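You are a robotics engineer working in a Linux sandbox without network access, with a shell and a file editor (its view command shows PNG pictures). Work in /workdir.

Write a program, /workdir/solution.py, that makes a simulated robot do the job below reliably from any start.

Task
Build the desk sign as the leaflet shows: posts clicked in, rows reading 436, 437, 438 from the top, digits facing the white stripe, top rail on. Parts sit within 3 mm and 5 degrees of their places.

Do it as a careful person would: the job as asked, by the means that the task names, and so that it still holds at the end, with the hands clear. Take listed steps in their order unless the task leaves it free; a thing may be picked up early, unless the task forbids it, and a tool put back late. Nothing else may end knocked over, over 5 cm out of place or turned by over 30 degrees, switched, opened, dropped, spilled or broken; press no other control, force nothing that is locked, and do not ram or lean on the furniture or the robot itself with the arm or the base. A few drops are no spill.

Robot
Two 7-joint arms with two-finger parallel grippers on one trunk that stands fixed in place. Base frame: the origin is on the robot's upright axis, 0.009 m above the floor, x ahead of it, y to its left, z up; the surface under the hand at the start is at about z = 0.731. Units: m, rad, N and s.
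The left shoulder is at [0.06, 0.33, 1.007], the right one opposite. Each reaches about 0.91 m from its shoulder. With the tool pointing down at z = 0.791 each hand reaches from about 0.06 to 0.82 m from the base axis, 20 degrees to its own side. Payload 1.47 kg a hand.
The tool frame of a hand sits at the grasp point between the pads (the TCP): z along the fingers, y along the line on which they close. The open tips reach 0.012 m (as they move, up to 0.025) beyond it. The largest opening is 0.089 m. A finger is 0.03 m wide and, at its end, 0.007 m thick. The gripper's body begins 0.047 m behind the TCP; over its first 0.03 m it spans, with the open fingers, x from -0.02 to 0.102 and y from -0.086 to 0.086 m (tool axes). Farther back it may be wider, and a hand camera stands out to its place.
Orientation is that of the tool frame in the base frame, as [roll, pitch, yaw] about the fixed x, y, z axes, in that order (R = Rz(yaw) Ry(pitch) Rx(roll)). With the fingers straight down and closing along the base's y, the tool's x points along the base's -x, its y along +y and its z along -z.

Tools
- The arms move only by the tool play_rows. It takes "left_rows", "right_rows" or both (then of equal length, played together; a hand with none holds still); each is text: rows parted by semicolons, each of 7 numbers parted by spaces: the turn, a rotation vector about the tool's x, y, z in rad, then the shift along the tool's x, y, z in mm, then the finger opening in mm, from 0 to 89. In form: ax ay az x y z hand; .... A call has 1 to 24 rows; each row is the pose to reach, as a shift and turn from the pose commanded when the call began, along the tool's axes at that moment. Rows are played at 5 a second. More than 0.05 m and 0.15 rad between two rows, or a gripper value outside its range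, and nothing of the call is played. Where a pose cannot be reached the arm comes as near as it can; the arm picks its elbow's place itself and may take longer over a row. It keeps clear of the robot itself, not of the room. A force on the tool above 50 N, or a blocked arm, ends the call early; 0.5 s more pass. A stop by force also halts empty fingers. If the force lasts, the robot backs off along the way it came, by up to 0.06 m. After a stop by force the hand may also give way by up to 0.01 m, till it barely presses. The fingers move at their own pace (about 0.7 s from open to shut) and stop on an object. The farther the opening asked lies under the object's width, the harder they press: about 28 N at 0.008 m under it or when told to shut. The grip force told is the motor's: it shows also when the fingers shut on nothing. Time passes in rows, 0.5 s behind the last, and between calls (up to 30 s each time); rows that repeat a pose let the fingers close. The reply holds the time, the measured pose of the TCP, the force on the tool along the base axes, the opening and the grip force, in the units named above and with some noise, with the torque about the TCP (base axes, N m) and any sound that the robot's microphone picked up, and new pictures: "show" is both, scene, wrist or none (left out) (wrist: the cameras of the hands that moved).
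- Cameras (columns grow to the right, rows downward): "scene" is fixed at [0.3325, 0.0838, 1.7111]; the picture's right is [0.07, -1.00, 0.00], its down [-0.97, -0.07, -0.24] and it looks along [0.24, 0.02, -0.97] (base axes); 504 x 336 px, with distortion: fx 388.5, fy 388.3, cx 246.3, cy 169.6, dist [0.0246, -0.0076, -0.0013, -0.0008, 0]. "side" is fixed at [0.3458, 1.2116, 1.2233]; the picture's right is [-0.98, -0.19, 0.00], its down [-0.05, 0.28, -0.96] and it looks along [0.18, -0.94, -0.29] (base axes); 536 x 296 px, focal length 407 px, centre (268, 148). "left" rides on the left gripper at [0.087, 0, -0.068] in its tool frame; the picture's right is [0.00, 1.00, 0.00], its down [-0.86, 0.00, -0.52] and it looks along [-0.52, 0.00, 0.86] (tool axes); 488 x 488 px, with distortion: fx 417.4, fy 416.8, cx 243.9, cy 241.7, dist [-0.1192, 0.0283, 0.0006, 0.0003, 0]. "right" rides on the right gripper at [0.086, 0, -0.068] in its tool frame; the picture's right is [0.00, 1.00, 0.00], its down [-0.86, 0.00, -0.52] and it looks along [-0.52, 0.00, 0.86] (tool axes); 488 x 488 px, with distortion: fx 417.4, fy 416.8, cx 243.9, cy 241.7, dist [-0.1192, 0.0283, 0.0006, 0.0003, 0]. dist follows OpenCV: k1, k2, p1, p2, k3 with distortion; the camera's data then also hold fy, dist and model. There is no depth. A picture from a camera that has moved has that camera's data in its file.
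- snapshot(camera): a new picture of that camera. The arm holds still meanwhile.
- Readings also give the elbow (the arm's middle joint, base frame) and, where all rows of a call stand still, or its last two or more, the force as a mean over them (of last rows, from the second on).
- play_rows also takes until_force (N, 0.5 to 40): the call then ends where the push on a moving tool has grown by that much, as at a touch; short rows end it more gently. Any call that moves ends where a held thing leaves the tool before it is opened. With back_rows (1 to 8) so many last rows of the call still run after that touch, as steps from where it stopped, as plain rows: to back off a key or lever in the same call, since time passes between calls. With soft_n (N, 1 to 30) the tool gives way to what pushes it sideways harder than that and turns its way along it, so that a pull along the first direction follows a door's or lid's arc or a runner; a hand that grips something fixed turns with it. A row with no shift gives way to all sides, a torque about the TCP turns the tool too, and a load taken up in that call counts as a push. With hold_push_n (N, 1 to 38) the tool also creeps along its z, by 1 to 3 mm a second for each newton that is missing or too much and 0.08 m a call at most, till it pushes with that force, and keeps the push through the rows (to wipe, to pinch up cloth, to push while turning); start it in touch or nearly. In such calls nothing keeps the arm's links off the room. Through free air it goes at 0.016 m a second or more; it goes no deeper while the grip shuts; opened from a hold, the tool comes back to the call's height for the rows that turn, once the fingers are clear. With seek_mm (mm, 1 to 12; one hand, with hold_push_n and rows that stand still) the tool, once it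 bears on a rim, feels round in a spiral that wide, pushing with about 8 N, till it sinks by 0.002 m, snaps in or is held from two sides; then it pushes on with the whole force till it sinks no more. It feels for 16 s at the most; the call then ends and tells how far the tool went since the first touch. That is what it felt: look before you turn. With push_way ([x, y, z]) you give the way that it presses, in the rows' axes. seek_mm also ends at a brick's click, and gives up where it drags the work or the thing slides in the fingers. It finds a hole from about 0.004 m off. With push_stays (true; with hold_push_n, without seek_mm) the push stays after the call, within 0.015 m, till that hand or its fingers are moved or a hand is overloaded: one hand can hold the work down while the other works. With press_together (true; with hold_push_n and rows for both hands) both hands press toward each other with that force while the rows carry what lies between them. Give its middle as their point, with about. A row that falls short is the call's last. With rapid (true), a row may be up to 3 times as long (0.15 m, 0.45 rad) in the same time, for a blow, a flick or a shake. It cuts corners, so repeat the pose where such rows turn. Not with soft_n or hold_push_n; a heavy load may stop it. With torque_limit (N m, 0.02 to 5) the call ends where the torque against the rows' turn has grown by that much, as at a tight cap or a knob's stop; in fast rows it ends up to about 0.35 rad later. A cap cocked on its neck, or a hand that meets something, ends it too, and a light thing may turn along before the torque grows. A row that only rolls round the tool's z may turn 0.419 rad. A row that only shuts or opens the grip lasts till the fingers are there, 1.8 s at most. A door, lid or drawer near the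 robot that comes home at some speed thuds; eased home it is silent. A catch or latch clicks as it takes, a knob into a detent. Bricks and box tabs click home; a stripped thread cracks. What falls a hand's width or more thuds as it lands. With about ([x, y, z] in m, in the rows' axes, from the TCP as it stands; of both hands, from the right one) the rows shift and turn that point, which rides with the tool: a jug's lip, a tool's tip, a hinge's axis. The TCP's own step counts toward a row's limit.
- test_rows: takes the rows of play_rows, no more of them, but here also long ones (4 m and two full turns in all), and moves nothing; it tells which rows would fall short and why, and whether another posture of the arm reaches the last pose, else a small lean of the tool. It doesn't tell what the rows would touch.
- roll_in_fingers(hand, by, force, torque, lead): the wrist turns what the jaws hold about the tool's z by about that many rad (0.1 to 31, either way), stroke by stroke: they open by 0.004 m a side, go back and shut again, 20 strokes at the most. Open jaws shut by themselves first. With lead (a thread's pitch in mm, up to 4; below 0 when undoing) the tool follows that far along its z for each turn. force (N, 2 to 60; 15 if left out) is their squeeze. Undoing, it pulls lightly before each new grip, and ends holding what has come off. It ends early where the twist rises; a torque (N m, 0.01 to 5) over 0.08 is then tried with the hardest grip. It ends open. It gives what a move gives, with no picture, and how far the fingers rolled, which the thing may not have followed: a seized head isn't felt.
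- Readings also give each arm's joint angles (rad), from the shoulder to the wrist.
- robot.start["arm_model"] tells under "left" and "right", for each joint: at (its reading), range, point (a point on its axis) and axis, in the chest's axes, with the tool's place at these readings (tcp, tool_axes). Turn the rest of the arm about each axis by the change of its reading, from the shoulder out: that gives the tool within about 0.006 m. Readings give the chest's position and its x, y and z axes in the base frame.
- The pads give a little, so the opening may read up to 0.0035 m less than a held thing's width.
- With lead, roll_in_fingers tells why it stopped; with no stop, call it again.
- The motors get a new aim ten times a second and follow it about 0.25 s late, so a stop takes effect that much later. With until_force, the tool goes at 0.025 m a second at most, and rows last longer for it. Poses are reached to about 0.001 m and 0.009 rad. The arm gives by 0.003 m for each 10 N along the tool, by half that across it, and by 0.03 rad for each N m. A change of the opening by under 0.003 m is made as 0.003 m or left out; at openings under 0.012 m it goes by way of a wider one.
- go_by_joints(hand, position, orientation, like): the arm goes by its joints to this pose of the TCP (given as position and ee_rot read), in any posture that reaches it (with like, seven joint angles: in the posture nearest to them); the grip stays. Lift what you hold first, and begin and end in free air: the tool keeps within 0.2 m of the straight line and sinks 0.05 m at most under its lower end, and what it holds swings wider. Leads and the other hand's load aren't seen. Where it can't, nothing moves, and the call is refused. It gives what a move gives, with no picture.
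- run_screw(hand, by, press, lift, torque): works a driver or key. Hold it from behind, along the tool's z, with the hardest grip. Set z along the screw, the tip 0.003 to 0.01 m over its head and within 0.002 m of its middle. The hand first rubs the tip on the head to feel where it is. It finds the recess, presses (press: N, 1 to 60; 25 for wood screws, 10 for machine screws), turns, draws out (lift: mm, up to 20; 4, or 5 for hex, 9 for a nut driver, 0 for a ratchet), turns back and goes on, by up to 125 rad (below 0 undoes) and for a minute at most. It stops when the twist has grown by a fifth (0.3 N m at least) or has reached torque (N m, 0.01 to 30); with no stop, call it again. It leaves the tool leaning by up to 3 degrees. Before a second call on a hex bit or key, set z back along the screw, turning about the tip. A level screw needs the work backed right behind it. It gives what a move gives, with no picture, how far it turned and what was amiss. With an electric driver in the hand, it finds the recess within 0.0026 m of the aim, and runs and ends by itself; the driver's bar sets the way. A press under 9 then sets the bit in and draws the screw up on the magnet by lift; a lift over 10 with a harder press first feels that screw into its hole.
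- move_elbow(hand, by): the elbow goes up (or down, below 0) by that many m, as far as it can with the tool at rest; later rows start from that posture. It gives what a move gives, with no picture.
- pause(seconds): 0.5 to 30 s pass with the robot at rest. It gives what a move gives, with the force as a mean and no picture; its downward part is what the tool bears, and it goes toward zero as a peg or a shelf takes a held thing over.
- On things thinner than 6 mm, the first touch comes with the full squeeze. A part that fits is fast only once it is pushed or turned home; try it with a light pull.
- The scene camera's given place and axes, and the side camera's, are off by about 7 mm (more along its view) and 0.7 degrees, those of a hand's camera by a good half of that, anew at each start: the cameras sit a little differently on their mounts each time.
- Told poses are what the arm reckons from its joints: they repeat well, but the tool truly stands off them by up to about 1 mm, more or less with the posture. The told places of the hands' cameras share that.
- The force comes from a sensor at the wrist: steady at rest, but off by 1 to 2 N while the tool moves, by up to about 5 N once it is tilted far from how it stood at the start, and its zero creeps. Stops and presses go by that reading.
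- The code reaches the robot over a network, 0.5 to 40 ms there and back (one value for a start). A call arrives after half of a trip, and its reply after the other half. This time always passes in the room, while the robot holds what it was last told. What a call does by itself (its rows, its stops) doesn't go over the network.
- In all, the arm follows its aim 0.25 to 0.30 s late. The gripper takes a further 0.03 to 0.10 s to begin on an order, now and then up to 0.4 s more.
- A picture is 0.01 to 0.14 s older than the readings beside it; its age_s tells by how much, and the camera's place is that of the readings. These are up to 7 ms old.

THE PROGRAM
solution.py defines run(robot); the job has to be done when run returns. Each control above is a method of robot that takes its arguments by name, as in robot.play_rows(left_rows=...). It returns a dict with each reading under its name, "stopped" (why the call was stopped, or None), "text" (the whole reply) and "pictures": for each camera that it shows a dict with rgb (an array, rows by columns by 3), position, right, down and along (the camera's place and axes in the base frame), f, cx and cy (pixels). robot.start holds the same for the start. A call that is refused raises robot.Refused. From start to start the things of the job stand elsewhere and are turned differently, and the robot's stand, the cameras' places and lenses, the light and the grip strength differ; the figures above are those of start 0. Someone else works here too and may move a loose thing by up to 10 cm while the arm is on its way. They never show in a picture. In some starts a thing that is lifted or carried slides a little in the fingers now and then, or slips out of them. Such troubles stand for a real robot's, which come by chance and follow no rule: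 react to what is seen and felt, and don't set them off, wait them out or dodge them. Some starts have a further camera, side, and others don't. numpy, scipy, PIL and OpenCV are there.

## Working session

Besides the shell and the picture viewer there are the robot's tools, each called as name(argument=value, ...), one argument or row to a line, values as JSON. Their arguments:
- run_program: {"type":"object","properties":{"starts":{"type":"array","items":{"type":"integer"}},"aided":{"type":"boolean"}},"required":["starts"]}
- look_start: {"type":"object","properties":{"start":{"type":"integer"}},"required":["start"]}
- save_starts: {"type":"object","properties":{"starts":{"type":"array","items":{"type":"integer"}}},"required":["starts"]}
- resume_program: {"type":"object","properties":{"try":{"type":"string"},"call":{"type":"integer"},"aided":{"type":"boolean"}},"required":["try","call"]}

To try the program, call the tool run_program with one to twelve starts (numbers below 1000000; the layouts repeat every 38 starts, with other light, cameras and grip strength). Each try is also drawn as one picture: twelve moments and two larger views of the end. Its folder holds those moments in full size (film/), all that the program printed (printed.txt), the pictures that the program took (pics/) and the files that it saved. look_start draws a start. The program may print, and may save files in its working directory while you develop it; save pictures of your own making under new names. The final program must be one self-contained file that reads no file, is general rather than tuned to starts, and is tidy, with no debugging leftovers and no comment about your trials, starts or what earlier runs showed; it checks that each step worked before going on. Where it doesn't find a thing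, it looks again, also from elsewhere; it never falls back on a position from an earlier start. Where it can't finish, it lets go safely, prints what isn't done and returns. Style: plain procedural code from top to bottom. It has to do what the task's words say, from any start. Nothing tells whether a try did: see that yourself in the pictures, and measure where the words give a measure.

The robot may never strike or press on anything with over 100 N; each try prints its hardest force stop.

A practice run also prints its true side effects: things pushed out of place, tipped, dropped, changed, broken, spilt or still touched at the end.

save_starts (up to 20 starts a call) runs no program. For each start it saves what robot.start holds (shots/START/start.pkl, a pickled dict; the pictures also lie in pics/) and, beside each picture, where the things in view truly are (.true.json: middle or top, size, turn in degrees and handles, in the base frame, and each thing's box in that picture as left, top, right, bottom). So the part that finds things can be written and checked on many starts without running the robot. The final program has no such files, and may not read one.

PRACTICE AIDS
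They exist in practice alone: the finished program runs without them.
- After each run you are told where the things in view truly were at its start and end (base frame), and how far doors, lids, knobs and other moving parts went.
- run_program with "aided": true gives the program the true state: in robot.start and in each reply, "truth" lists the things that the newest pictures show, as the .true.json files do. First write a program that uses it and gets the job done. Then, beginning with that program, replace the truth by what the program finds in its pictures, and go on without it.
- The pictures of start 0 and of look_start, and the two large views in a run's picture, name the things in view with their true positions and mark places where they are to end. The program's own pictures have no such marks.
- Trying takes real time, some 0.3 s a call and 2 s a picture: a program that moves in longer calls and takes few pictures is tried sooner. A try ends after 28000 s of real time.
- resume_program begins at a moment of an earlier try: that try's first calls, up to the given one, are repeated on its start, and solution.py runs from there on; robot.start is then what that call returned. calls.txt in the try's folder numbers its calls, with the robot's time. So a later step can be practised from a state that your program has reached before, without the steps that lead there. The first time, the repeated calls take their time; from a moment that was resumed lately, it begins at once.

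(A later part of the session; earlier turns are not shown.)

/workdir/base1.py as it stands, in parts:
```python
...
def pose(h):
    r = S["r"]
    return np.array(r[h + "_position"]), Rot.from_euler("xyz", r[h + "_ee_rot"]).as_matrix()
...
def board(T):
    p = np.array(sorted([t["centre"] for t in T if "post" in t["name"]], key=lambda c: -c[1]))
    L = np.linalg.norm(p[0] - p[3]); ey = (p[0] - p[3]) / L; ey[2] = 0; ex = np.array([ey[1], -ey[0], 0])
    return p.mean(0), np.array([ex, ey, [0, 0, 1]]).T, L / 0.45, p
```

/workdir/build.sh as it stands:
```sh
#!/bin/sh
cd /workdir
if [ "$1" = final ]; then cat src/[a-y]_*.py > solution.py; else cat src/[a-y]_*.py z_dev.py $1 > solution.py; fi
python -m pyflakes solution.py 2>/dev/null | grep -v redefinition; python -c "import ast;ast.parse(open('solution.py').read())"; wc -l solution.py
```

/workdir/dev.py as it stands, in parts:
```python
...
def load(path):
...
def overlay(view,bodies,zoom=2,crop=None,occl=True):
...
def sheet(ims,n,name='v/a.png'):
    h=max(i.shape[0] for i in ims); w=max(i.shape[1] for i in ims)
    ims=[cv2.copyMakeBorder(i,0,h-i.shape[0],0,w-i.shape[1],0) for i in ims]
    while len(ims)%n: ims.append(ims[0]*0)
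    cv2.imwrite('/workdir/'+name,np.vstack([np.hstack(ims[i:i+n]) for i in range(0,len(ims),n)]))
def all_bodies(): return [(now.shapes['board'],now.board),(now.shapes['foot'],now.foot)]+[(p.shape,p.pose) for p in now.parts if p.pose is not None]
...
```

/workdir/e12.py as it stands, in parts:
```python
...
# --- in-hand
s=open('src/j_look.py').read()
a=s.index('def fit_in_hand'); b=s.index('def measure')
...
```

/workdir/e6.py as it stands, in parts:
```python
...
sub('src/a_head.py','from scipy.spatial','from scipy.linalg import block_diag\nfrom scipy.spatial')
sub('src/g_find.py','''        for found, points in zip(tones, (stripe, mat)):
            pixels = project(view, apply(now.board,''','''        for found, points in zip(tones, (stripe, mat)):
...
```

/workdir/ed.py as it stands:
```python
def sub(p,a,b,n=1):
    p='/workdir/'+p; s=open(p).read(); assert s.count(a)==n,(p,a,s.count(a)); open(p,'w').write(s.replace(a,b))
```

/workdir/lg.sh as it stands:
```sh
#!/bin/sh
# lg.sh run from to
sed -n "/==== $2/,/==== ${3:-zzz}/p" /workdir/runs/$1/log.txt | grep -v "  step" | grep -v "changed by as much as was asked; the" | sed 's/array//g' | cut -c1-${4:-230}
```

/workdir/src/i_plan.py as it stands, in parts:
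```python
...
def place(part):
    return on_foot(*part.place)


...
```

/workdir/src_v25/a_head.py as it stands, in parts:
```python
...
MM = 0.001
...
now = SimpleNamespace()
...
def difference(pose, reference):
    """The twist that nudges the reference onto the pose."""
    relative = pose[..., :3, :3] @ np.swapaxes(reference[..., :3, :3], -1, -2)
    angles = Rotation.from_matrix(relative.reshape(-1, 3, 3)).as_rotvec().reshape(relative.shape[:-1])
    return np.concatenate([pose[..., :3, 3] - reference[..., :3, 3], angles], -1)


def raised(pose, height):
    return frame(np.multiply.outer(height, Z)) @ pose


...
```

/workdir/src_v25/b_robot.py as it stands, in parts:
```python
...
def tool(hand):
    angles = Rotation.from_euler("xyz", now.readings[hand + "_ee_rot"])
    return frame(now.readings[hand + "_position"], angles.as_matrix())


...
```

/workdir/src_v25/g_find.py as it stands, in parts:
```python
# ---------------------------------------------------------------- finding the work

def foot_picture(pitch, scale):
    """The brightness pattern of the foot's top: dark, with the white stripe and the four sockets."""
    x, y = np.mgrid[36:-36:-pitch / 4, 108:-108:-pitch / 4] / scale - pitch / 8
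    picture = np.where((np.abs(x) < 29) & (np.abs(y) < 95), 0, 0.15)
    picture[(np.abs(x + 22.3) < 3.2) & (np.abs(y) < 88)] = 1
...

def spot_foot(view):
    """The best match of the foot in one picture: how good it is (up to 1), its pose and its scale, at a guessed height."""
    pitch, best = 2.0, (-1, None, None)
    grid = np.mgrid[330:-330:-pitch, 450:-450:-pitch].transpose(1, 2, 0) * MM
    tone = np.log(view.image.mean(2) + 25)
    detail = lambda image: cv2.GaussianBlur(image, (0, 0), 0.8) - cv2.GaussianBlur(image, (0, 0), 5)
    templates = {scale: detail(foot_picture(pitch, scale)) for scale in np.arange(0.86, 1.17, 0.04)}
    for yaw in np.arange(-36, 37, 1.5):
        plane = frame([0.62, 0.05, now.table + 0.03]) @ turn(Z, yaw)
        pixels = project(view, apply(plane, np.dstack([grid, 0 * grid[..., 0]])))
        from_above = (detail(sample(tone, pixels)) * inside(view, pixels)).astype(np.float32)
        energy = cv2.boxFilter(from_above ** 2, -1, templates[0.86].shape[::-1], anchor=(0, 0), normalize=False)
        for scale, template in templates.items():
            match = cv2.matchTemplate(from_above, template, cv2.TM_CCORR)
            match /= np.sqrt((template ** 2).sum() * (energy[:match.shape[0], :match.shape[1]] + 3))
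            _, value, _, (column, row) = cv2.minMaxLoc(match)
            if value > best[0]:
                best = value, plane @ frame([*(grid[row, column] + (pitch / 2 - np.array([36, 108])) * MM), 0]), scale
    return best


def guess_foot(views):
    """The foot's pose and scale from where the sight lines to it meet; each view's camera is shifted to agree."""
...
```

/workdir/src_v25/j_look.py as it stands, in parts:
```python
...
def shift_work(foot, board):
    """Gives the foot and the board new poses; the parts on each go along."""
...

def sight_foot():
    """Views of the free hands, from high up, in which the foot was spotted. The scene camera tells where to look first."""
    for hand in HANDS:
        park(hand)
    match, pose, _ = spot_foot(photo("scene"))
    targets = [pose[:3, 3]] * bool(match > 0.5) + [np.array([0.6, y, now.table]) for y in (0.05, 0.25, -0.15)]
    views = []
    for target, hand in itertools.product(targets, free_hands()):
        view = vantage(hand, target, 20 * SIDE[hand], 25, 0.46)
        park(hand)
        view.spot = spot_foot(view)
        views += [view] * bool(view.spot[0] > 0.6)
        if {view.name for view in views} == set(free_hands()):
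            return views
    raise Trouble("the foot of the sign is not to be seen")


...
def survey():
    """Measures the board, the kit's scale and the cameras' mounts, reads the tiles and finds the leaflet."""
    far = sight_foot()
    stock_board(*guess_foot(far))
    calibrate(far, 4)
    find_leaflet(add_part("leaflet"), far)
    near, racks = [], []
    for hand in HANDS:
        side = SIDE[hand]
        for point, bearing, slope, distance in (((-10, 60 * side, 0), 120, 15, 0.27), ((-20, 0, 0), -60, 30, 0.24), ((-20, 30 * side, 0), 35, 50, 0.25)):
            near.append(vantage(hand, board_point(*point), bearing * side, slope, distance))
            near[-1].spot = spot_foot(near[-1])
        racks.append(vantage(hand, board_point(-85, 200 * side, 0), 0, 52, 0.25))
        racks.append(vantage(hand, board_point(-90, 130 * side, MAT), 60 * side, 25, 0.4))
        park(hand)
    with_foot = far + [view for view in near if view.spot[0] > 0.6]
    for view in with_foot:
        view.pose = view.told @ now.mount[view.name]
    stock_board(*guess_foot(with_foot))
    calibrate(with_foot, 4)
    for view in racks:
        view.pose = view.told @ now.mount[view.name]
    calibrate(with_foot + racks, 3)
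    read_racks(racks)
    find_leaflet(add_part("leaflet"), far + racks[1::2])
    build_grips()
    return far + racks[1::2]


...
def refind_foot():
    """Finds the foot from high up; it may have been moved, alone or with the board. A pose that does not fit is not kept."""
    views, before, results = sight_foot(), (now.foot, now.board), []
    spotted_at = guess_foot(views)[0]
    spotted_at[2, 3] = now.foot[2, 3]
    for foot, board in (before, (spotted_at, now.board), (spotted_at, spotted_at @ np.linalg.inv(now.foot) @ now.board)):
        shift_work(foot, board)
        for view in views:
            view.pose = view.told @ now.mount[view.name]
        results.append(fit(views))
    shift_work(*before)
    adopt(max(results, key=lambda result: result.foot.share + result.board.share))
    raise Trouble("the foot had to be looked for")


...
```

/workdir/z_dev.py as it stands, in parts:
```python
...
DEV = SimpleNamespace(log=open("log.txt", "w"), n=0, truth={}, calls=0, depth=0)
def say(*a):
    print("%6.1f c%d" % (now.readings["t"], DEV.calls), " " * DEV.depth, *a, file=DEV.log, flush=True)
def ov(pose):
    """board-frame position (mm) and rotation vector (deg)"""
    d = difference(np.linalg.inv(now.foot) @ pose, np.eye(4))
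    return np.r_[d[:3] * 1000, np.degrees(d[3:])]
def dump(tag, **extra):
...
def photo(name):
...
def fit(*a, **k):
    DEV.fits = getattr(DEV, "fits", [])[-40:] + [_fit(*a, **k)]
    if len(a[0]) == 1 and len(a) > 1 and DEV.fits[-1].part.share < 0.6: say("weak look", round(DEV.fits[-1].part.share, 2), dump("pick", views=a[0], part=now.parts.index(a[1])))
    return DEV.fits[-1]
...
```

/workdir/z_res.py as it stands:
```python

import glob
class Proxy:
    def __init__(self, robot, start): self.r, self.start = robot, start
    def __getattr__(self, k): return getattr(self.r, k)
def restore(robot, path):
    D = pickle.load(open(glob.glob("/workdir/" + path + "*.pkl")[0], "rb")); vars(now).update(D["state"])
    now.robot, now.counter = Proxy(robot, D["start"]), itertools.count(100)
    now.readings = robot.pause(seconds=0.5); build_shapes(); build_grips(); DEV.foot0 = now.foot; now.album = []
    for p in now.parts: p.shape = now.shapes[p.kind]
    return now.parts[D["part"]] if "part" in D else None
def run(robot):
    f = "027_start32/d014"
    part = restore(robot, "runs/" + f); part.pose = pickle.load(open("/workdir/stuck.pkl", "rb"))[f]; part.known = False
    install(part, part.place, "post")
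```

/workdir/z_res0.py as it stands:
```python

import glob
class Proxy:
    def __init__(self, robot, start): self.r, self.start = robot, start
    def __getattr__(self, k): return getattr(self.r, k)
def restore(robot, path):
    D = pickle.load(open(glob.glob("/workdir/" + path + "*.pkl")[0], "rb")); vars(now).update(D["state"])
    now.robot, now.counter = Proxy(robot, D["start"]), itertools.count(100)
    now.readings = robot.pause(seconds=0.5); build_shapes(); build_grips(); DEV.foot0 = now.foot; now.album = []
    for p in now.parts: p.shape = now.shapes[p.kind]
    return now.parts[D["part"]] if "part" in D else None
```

resume_program(
  try="027_start32",
  call=152,
  aided=true,
)

```text
start 32: the program ran to its end; ended at 544 s after 54 calls; force stops 0; side effects: none; picture: runs/028_start32/film.png
truly, at the start (base frame, m): number four tile middle [0.579, 0.177, 0.773], turned -89.0 degrees; number three tile middle [0.647, 0.233, 0.773], turned -89.0 degrees; number eight tile middle [0.587, -0.198, 0.773], turned -89.0 degrees; number four tile middle [0.649, 0.124, 0.773], turned -89.0 degrees; number three tile middle [0.586, -0.143, 0.773], turned -89.0 degrees; number seven tile middle [0.656, -0.196, 0.773], turned -89.0 degrees; number four tile middle [0.657, -0.251, 0.773], turned -89.0 degrees; number three tile middle [0.58, 0.123, 0.773], turned -89.0 degrees; number six tile middle [0.648, 0.179, 0.773], turned -89.0 degrees; sign top rail middle [0.616, -0.009, 0.762], turned -90.0 degrees; grooved post middle [0.716, 0.203, 0.822], turned -89.0 degrees; grooved post middle [0.717, 0.147, 0.822], turned -89.0 degrees; grooved post middle [0.723, -0.162, 0.822], turned -89.0 degrees; grooved post middle [0.725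, -0.218, 0.822], turned -89.0 degrees; number two tile middle [0.578, 0.231, 0.773], turned -89.0 degrees; purple cutting middle [0.551, -0.499, 0.803], turned 171.0 degrees
truly, at the end (base frame, m): number four tile middle [0.579, 0.177, 0.773], turned -89.0 degrees; number three tile middle [0.647, 0.233, 0.773], turned -89.0 degrees; number eight tile middle [0.587, -0.198, 0.773], turned -89.0 degrees; number four tile middle [0.649, 0.124, 0.773], turned -89.0 degrees; number three tile middle [0.586, -0.143, 0.773], turned -89.0 degrees; number seven tile middle [0.656, -0.196, 0.773], turned -89.0 degrees; number four tile middle [0.657, -0.251, 0.773], turned -89.0 degrees; number three tile middle [0.58, 0.123, 0.773], turned -89.0 degrees; number six tile middle [0.648, 0.179, 0.773], turned -89.0 degrees; sign top rail middle [0.616, -0.009, 0.762], turned -90.0 degrees; grooved post middle [0.702, 0.062, 0.829], turned -89.0 degrees; grooved post middle [0.703, 0.016, 0.829], turned -89.0 degrees; grooved post middle [0.704, -0.031, 0.829], turned 91.0 degrees; grooved post middle [0.725, -0.218, 0.822], turned -89.0 degrees; sign foot middle [0.703, -0.008, 0.764], turned -89.0 degrees; sign parts board middle [0.647, -0.009, 0.756], turned -89.0 degrees
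```

```bash
cd /workdir && ./lg.sh 028_start32 post zzz 240
```

```text
 419.8 c0  >install ==== post
 419.8 c0    <rank_grasps [] cpu 0.6
 419.8 c0    <odd_grips 310 cpu 1.7
 419.8 c0    <rank_grasps [(22.6, 'right', ([ 8., 26., 90.]), [-0.34, -0.94, 0.03], [0.0, 0.03, 1.0])] cpu 0.8
 434.7 c5    >close_in right look 86 [ 101.2 -138.1  -23.9    3.3 -126.8 -126.3] est-true [-0.1 -0.8 -0.4] tilt 90
 439.5 c7     <slide_to True left [-0.2  0.6 -0.6  0.1 -0.4  0.1] F [ 0.1 -0.1  0.1] cpu 0.0
 440.4 c8    <close_in width 16.1 of 15.0 cpu 0.0
 442.2 c9    >hand_over 
 442.2 c9     <rank_grasps [(6.8, 'left', ([20.,  0., 38.]), [-0.97, 0.0, -0.26], [-0.26, 0.0, 0.97])] cpu 0.3
 459.1 c15     <measure d001 foot [0. 0. 0.] moved [-0.6  0.6 -0.3 -0.2  1.4 -0.3] at [-154.8  -80.8  158.6   86.    64.8  133.6] fits [(23, 0.57), (38, 0.75)] est-true [ 0.3 -2.6  0.1] tilt 78 cpu 3.1
 459.1 c15     >close_in left look 67 [-154.8  -80.8  158.6   86.    64.8  133.6] est-true [ 0.3 -2.6  0.1] tilt 78
 467.8 c17      <slide_to True left [-0.5 -0.1 -0.5  2.6  6.8  0. ] F [ 0.1 -0.3  0.6] cpu 0.0
 468.7 c18     <close_in width 13.1 of 13.1 cpu 0.0
 496.3 c28    <measure d002 foot [-0.3 -0.  -0.1] moved [ 0.8 -0.2 -1.   0.2 -0.2  0.3] at [  -1.1  -22.5   41.8   -0.9    0.3 -179.8] fits [(50, 0.9), (50, 0.9)] est-true [-0.3 -0.5 -0.5] tilt 1 cpu 3.7
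 502.1 c31    <measure d003 foot [-0.2 -0.1 -0.1] moved [-0.  -0.  -0.   0.1  0.   0. ] at [  -0.   -23.9   17.5    0.2    0.4 -179.9] fits [(50, 0.85), (50, 0.86)] est-true [-0.8  0.   0.2] tilt 0 cpu 3.8
 508.5 c32    <slide_to True left [ 0.1 -0.2 -2.6  4.9  9.2 -2.7] F [-2.1 -0.1  5.1] cpu 0.0
 512.8 c36   <seen_in_place d004 True [  0.2 -23.2   1.4   0.1  -0.1   2.9] 94 est-true [-0.6  0.   0.1] tilt 0 cpu 0.8
 512.8 c36    >press 
 535.0 c43     <slide_to False left [ 0.3 -0.4 -3.4 -2.3  4.7 -2.5] F [-0.1  0.   0.4] cpu 0.0
 540.8 c50     reply ['heard: snap'] [0.2 0.3 0.6] [-3.1 -1.4 21.1]
 542.4 c51     reply ['stopped in row 4 (right hand): the held thing left the tool; the commanded pose is now the measured one'] [0.1 0.5 0.6] [ 0.2  0.2 -0.2]
 544.2 c53    <press clicked True gaps [np.float64(0.022129159430286545), 0.003] tilts [0, 12] cpu 0.9
 544.2 c53  <install est-true [-0.7 -0.1 -1.3] tilt 0 cpu 19.7
```

```bash
cd /workdir && ls runs/027_start31/*.pkl | tail -4; cat z_res0.py > z_res.py && cat >> z_res.py <<'EOF'
def run(robot):
    part = restore(robot, "runs/027_start31/d015"); part.pose, part.seated = place(part), True
    views = sight_foot(); dump("foot", views=views)
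    for v in views: print(v.spot[0], ov(v.spot[1]), v.spot[2])
EOF
./build.sh z_res.py
```

```text
runs/027_start31/d016_measure.pkl
runs/027_start31/d017_measure.pkl
runs/027_start31/d018_measure.pkl
runs/027_start31/d019_measure.pkl
2001 solution.py
```

resume_program(
  try="027_start31",
  call=211,
  aided=true,
)

```text
start 31: the program ran to its end; ended at 533 s after 8 calls; force stops 0; side effects: none; picture: runs/029_start31/film.png
truly, at the start (base frame, m): number four tile middle [0.536, 0.337, 0.774], turned -89.0 degrees; number three tile middle [0.61, 0.397, 0.774], turned -89.0 degrees; number eight tile middle [0.542, -0.071, 0.774], turned -89.0 degrees; number four tile middle [0.612, 0.279, 0.774], turned -89.0 degrees; number three tile middle [0.541, -0.012, 0.774], turned -89.0 degrees; number seven tile middle [0.616, -0.07, 0.774], turned -89.0 degrees; number four tile middle [0.617, -0.129, 0.774], turned -89.0 degrees; number three tile middle [0.537, 0.278, 0.774], turned -89.0 degrees; number six tile middle [0.611, 0.338, 0.774], turned -89.0 degrees; sign top rail middle [0.499, 0.008, 0.759], turned -95.0 degrees; grooved post middle [0.685, 0.364, 0.827], turned -89.0 degrees; grooved post middle [0.686, 0.303, 0.827], turned -89.0 degrees; grooved post middle [0.69, -0.033, 0.827], turned -89.0 degrees; grooved post middle [0.691, -0.095, 0.827], turned -89.0 degrees; number five tile middle [0.615, -0.011, 0.774], turned -89.0 degrees; filler cap middle [0.529, -0.275, 0.752], turned 91.0 degrees
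truly, at the end (base frame, m): number four tile middle [0.536, 0.337, 0.774], turned -89.0 degrees; number three tile middle [0.61, 0.397, 0.774], turned -89.0 degrees; number eight tile middle [0.542, -0.071, 0.774], turned -89.0 degrees; number four tile middle [0.612, 0.279, 0.774], turned -89.0 degrees; number three tile middle [0.541, -0.012, 0.774], turned -89.0 degrees; number seven tile middle [0.616, -0.07, 0.774], turned -89.0 degrees; number four tile middle [0.617, -0.129, 0.774], turned -89.0 degrees; number three tile middle [0.537, 0.278, 0.774], turned -89.0 degrees; number six tile middle [0.611, 0.338, 0.774], turned -89.0 degrees; sign top rail middle [0.499, 0.008, 0.759], turned -95.0 degrees; grooved post middle [0.628, 0.225, 0.834], turned -91.0 degrees; grooved post middle [0.627, 0.174, 0.834], turned -91.0 degrees; grooved post middle [0.626, 0.123, 0.834], turned -91.0 degrees; grooved post middle [0.691, -0.095, 0.827], turned -89.0 degrees; purple cutting middle [0.512, -0.355, 0.8], turned 171.0 degrees; number two tile middle [0.536, 0.396, 0.774], turned -89.0 degrees
0.7726973295211792 [-40.5  21.4  -2.7   0.1  -0.2  -2.4] 1.1
0.7397070527076721 [-41.5   9.6  -2.7   0.1  -0.2  -0.9] 0.9800000000000001
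```

```bash
cd /workdir && cat > t34.py <<'EOF'
exec(open('dev.py').read())
D,views,_=load('runs/029_start31/d001'); print([t for t in D['truth'].values() if 'foot' in t['name']]); print(now.foot[:3,3])
before=(now.foot,now.board)
spotted_at = guess_foot(views)[0]; print(spotted_at[:3,3], ov(spotted_at))
spotted_at[2, 3] = now.foot[2, 3]
shift_work(spotted_at,now.board)
for view in views: view.pose = view.told @ now.mount[view.name]
ims=[overlay(v,all_bodies(),2) for v in views]
for s in (4,8):
    for view in views: view.pose = view.told @ now.mount[view.name]
    r=fit(views,start=s); print(r.foot.share,r.foot.seen,r.board.share,ov(r.foot.pose),r.foot.pose[:3,3])
sheet([cv2.resize(i,(750,750),interpolation=cv2.INTER_AREA) for i in ims],2)
EOF
python t34.py
```

```text
[{'name': 'sign foot', 'centre': [0.627, 0.148, 0.765], 'size': [0.194, 0.059, 0.022], 'yaw': -91.0, 'tilt': 0, 'foot_top_z': [0.753, 0.776]}]
[0.67 0.13 0.78]
[0.63 0.15 0.76] [-34.12  15.18 -18.91   0.07  -0.04  -1.6 ]
0.21915589287167503 420.0 0.7499739808856316 [-35.83  14.91  -0.08   0.06  -0.04  -1.7 ] [0.63 0.15 0.78]
0.8066300891694569 420.0 0.7413451356707879 [-41.82  14.7   -0.1    0.06  -0.04  -1.55] [0.63 0.15 0.78]
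```

View /workdir/v/a.png

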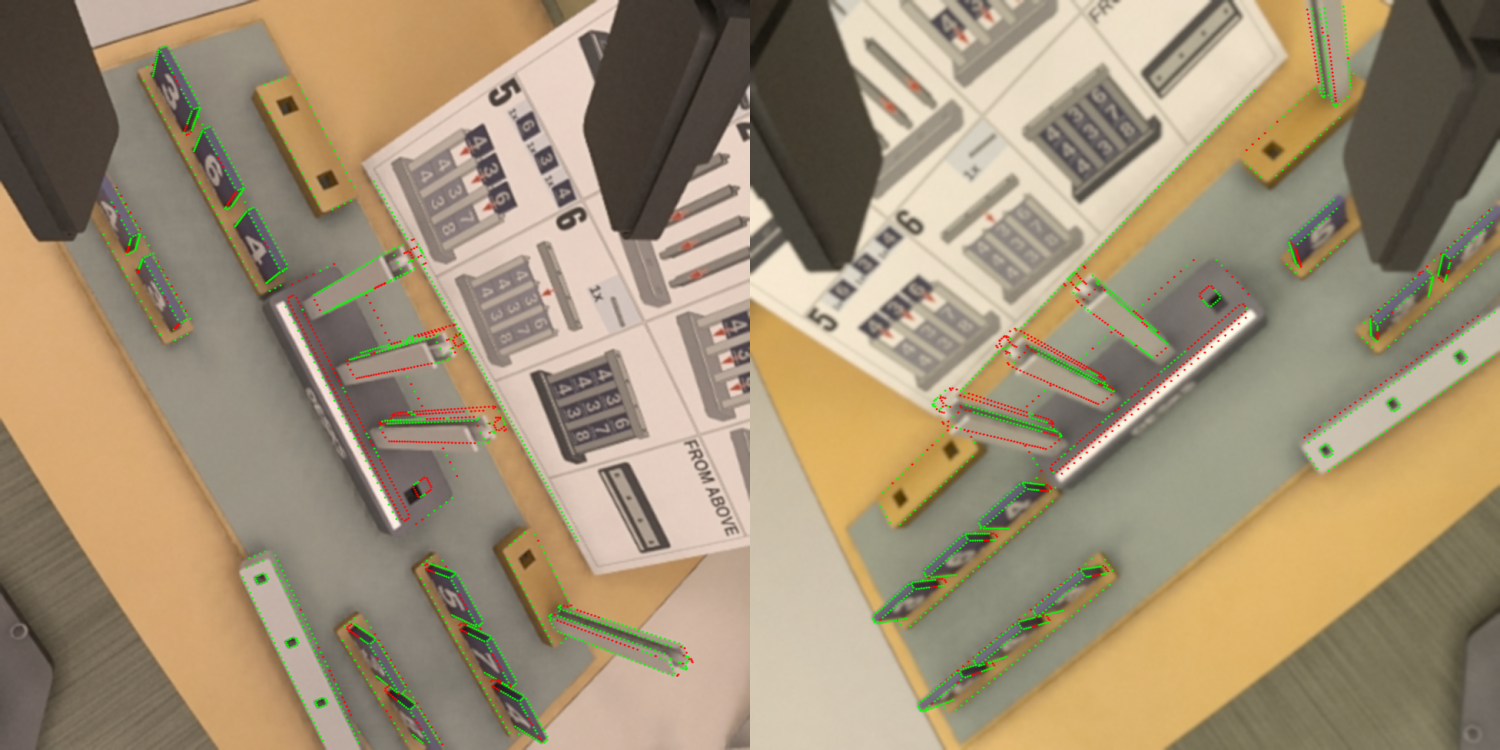

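```bash
cd /workdir && python - <<'EOF'
from ed import sub
sub('src/j_look.py','''    views, before, results = sight_foot(), (now.foot, now.board), []
    spotted_at = guess_foot(views)[0]
    spotted_at[2, 3] = now.foot[2, 3]
    for foot, board in (before, (spotted_at, now.board), (spotted_at, spotted_at @ np.linalg.inv(now.foot) @ now.board)):
        shift_work(foot, board)
        for view in views:
            view.pose = view.told @ now.mount[view.name]
        results.append(fit(views))
''','''    views, before, results = sight_foot([now.scale]), (now.foot, now.board), []
    spots = [raised(view.spot[1], now.foot[2, 3] - view.spot[1][2, 3]) for view in views]
    moved = [(spot, board) for spot in spots for board in (now.board, spot @ np.linalg.inv(now.foot) @ now.board)]
    for foot, board in [before] + moved:
        shift_work(foot, board)
        for view in views:
            view.pose = view.told @ now.mount[view.name]
        results.append(fit(views, start=6))
''')
sub('src/j_look.py','def sight_foot():','def sight_foot(scales):')
sub('src/j_look.py','''        view.spot = spot_foot(view)
''','''        view.spot = spot_foot(view, scales)
''')
sub('src/j_look.py','spot_foot(photo("scene"))','spot_foot(photo("scene"), scales)')
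sub('src/j_look.py','    far = sight_foot()\n','    far = sight_foot(SCALES)\n')
sub('src/j_look.py','spot_foot(near[-1])','spot_foot(near[-1], SCALES)')
sub('src/g_find.py','def spot_foot(view):','def spot_foot(view, scales):')
sub('src/g_find.py','for scale in np.arange(0.86, 1.17, 0.04)}','for scale in scales}')
sub('src/g_find.py','templates[0.86]','templates[scales[0]]')
sub('src/g_find.py','''finding the work

''','''finding the work

SCALES = np.arange(0.86, 1.17, 0.04)                    # sizes of the kit that are tried


''')
EOF
cat > t34.py <<'EOF'
exec(open('dev.py').read())
D,views,_=load('runs/029_start31/d001')
for v in views: v.spot=spot_foot(v,[now.scale]); print(v.spot[0],ov(v.spot[1]))
def sight_foot(s): return views
try: refind_foot()
except Trouble as e: print(e, now.foot[:3,3]*1000, ov(now.foot))
EOF
python t34.py
```

```text
0.7159426212310791 [-42.85  17.58  -2.67   0.07  -0.04  -2.35]
0.7323171496391296 [-41.61   9.67  -2.68   0.07  -0.04  -0.85]
the foot had to be looked for [625.93 148.2  775.26] [-42.71  14.28  -0.1    0.06  -0.04  -1.55]
```

```bash
cd /workdir && cat > z_stress.py <<'EOF'

STRESS = SimpleNamespace(rnd=None, rows=None, dropped=set())
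_close_in2 = close_in
def close_in(hand, part, grasp, width):
    _close_in2(hand, part, grasp, width)
    if STRESS.rnd is None: STRESS.rnd = np.random.default_rng(int(now.robot.start["pictures"]["scene"]["rgb"].sum()))
    chance = {"post": 0.35, "tile": 0.22, "rail": 0.6}[part.kind] * (part.number not in STRESS.dropped)
    STRESS.rows = 3 + int(STRESS.rnd.exponential(18)) if STRESS.rnd.random() < chance else None
_play2 = play
def play(hand, steps, gap=None, **k):
    part = now.held
    if part is None or part.hand != hand or STRESS.rows is None or gap is not None: return _play2(hand, steps, gap, **k)
    if STRESS.rows >= len(steps):
        STRESS.rows -= len(steps); return _play2(hand, steps, gap, **k)
    n, STRESS.rows = STRESS.rows, None; STRESS.dropped.add(part.number)
    rows = [[*t[3:], *t[:3] / MM, (part.width / MM + 3) * (i >= n)] for i, t in enumerate(difference(steps[:n + 3], np.eye(4)))]
    now.robot.play_rows(**{hand + "_rows": "; ".join(" ".join("%.4f" % v for v in r) for r in rows)}); DEV.calls += 1
    now.readings = now.robot.pause(seconds=1); DEV.calls += 1
    say("DROP", part.kind, ov(tool(hand) @ part.in_hand)); print("(test drop)")
    _play2(hand, np.eye(4)[None], 0)
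    say("still held"); return False
EOF
./build.sh z_stress.py
```

```text
2010 solution.py
```

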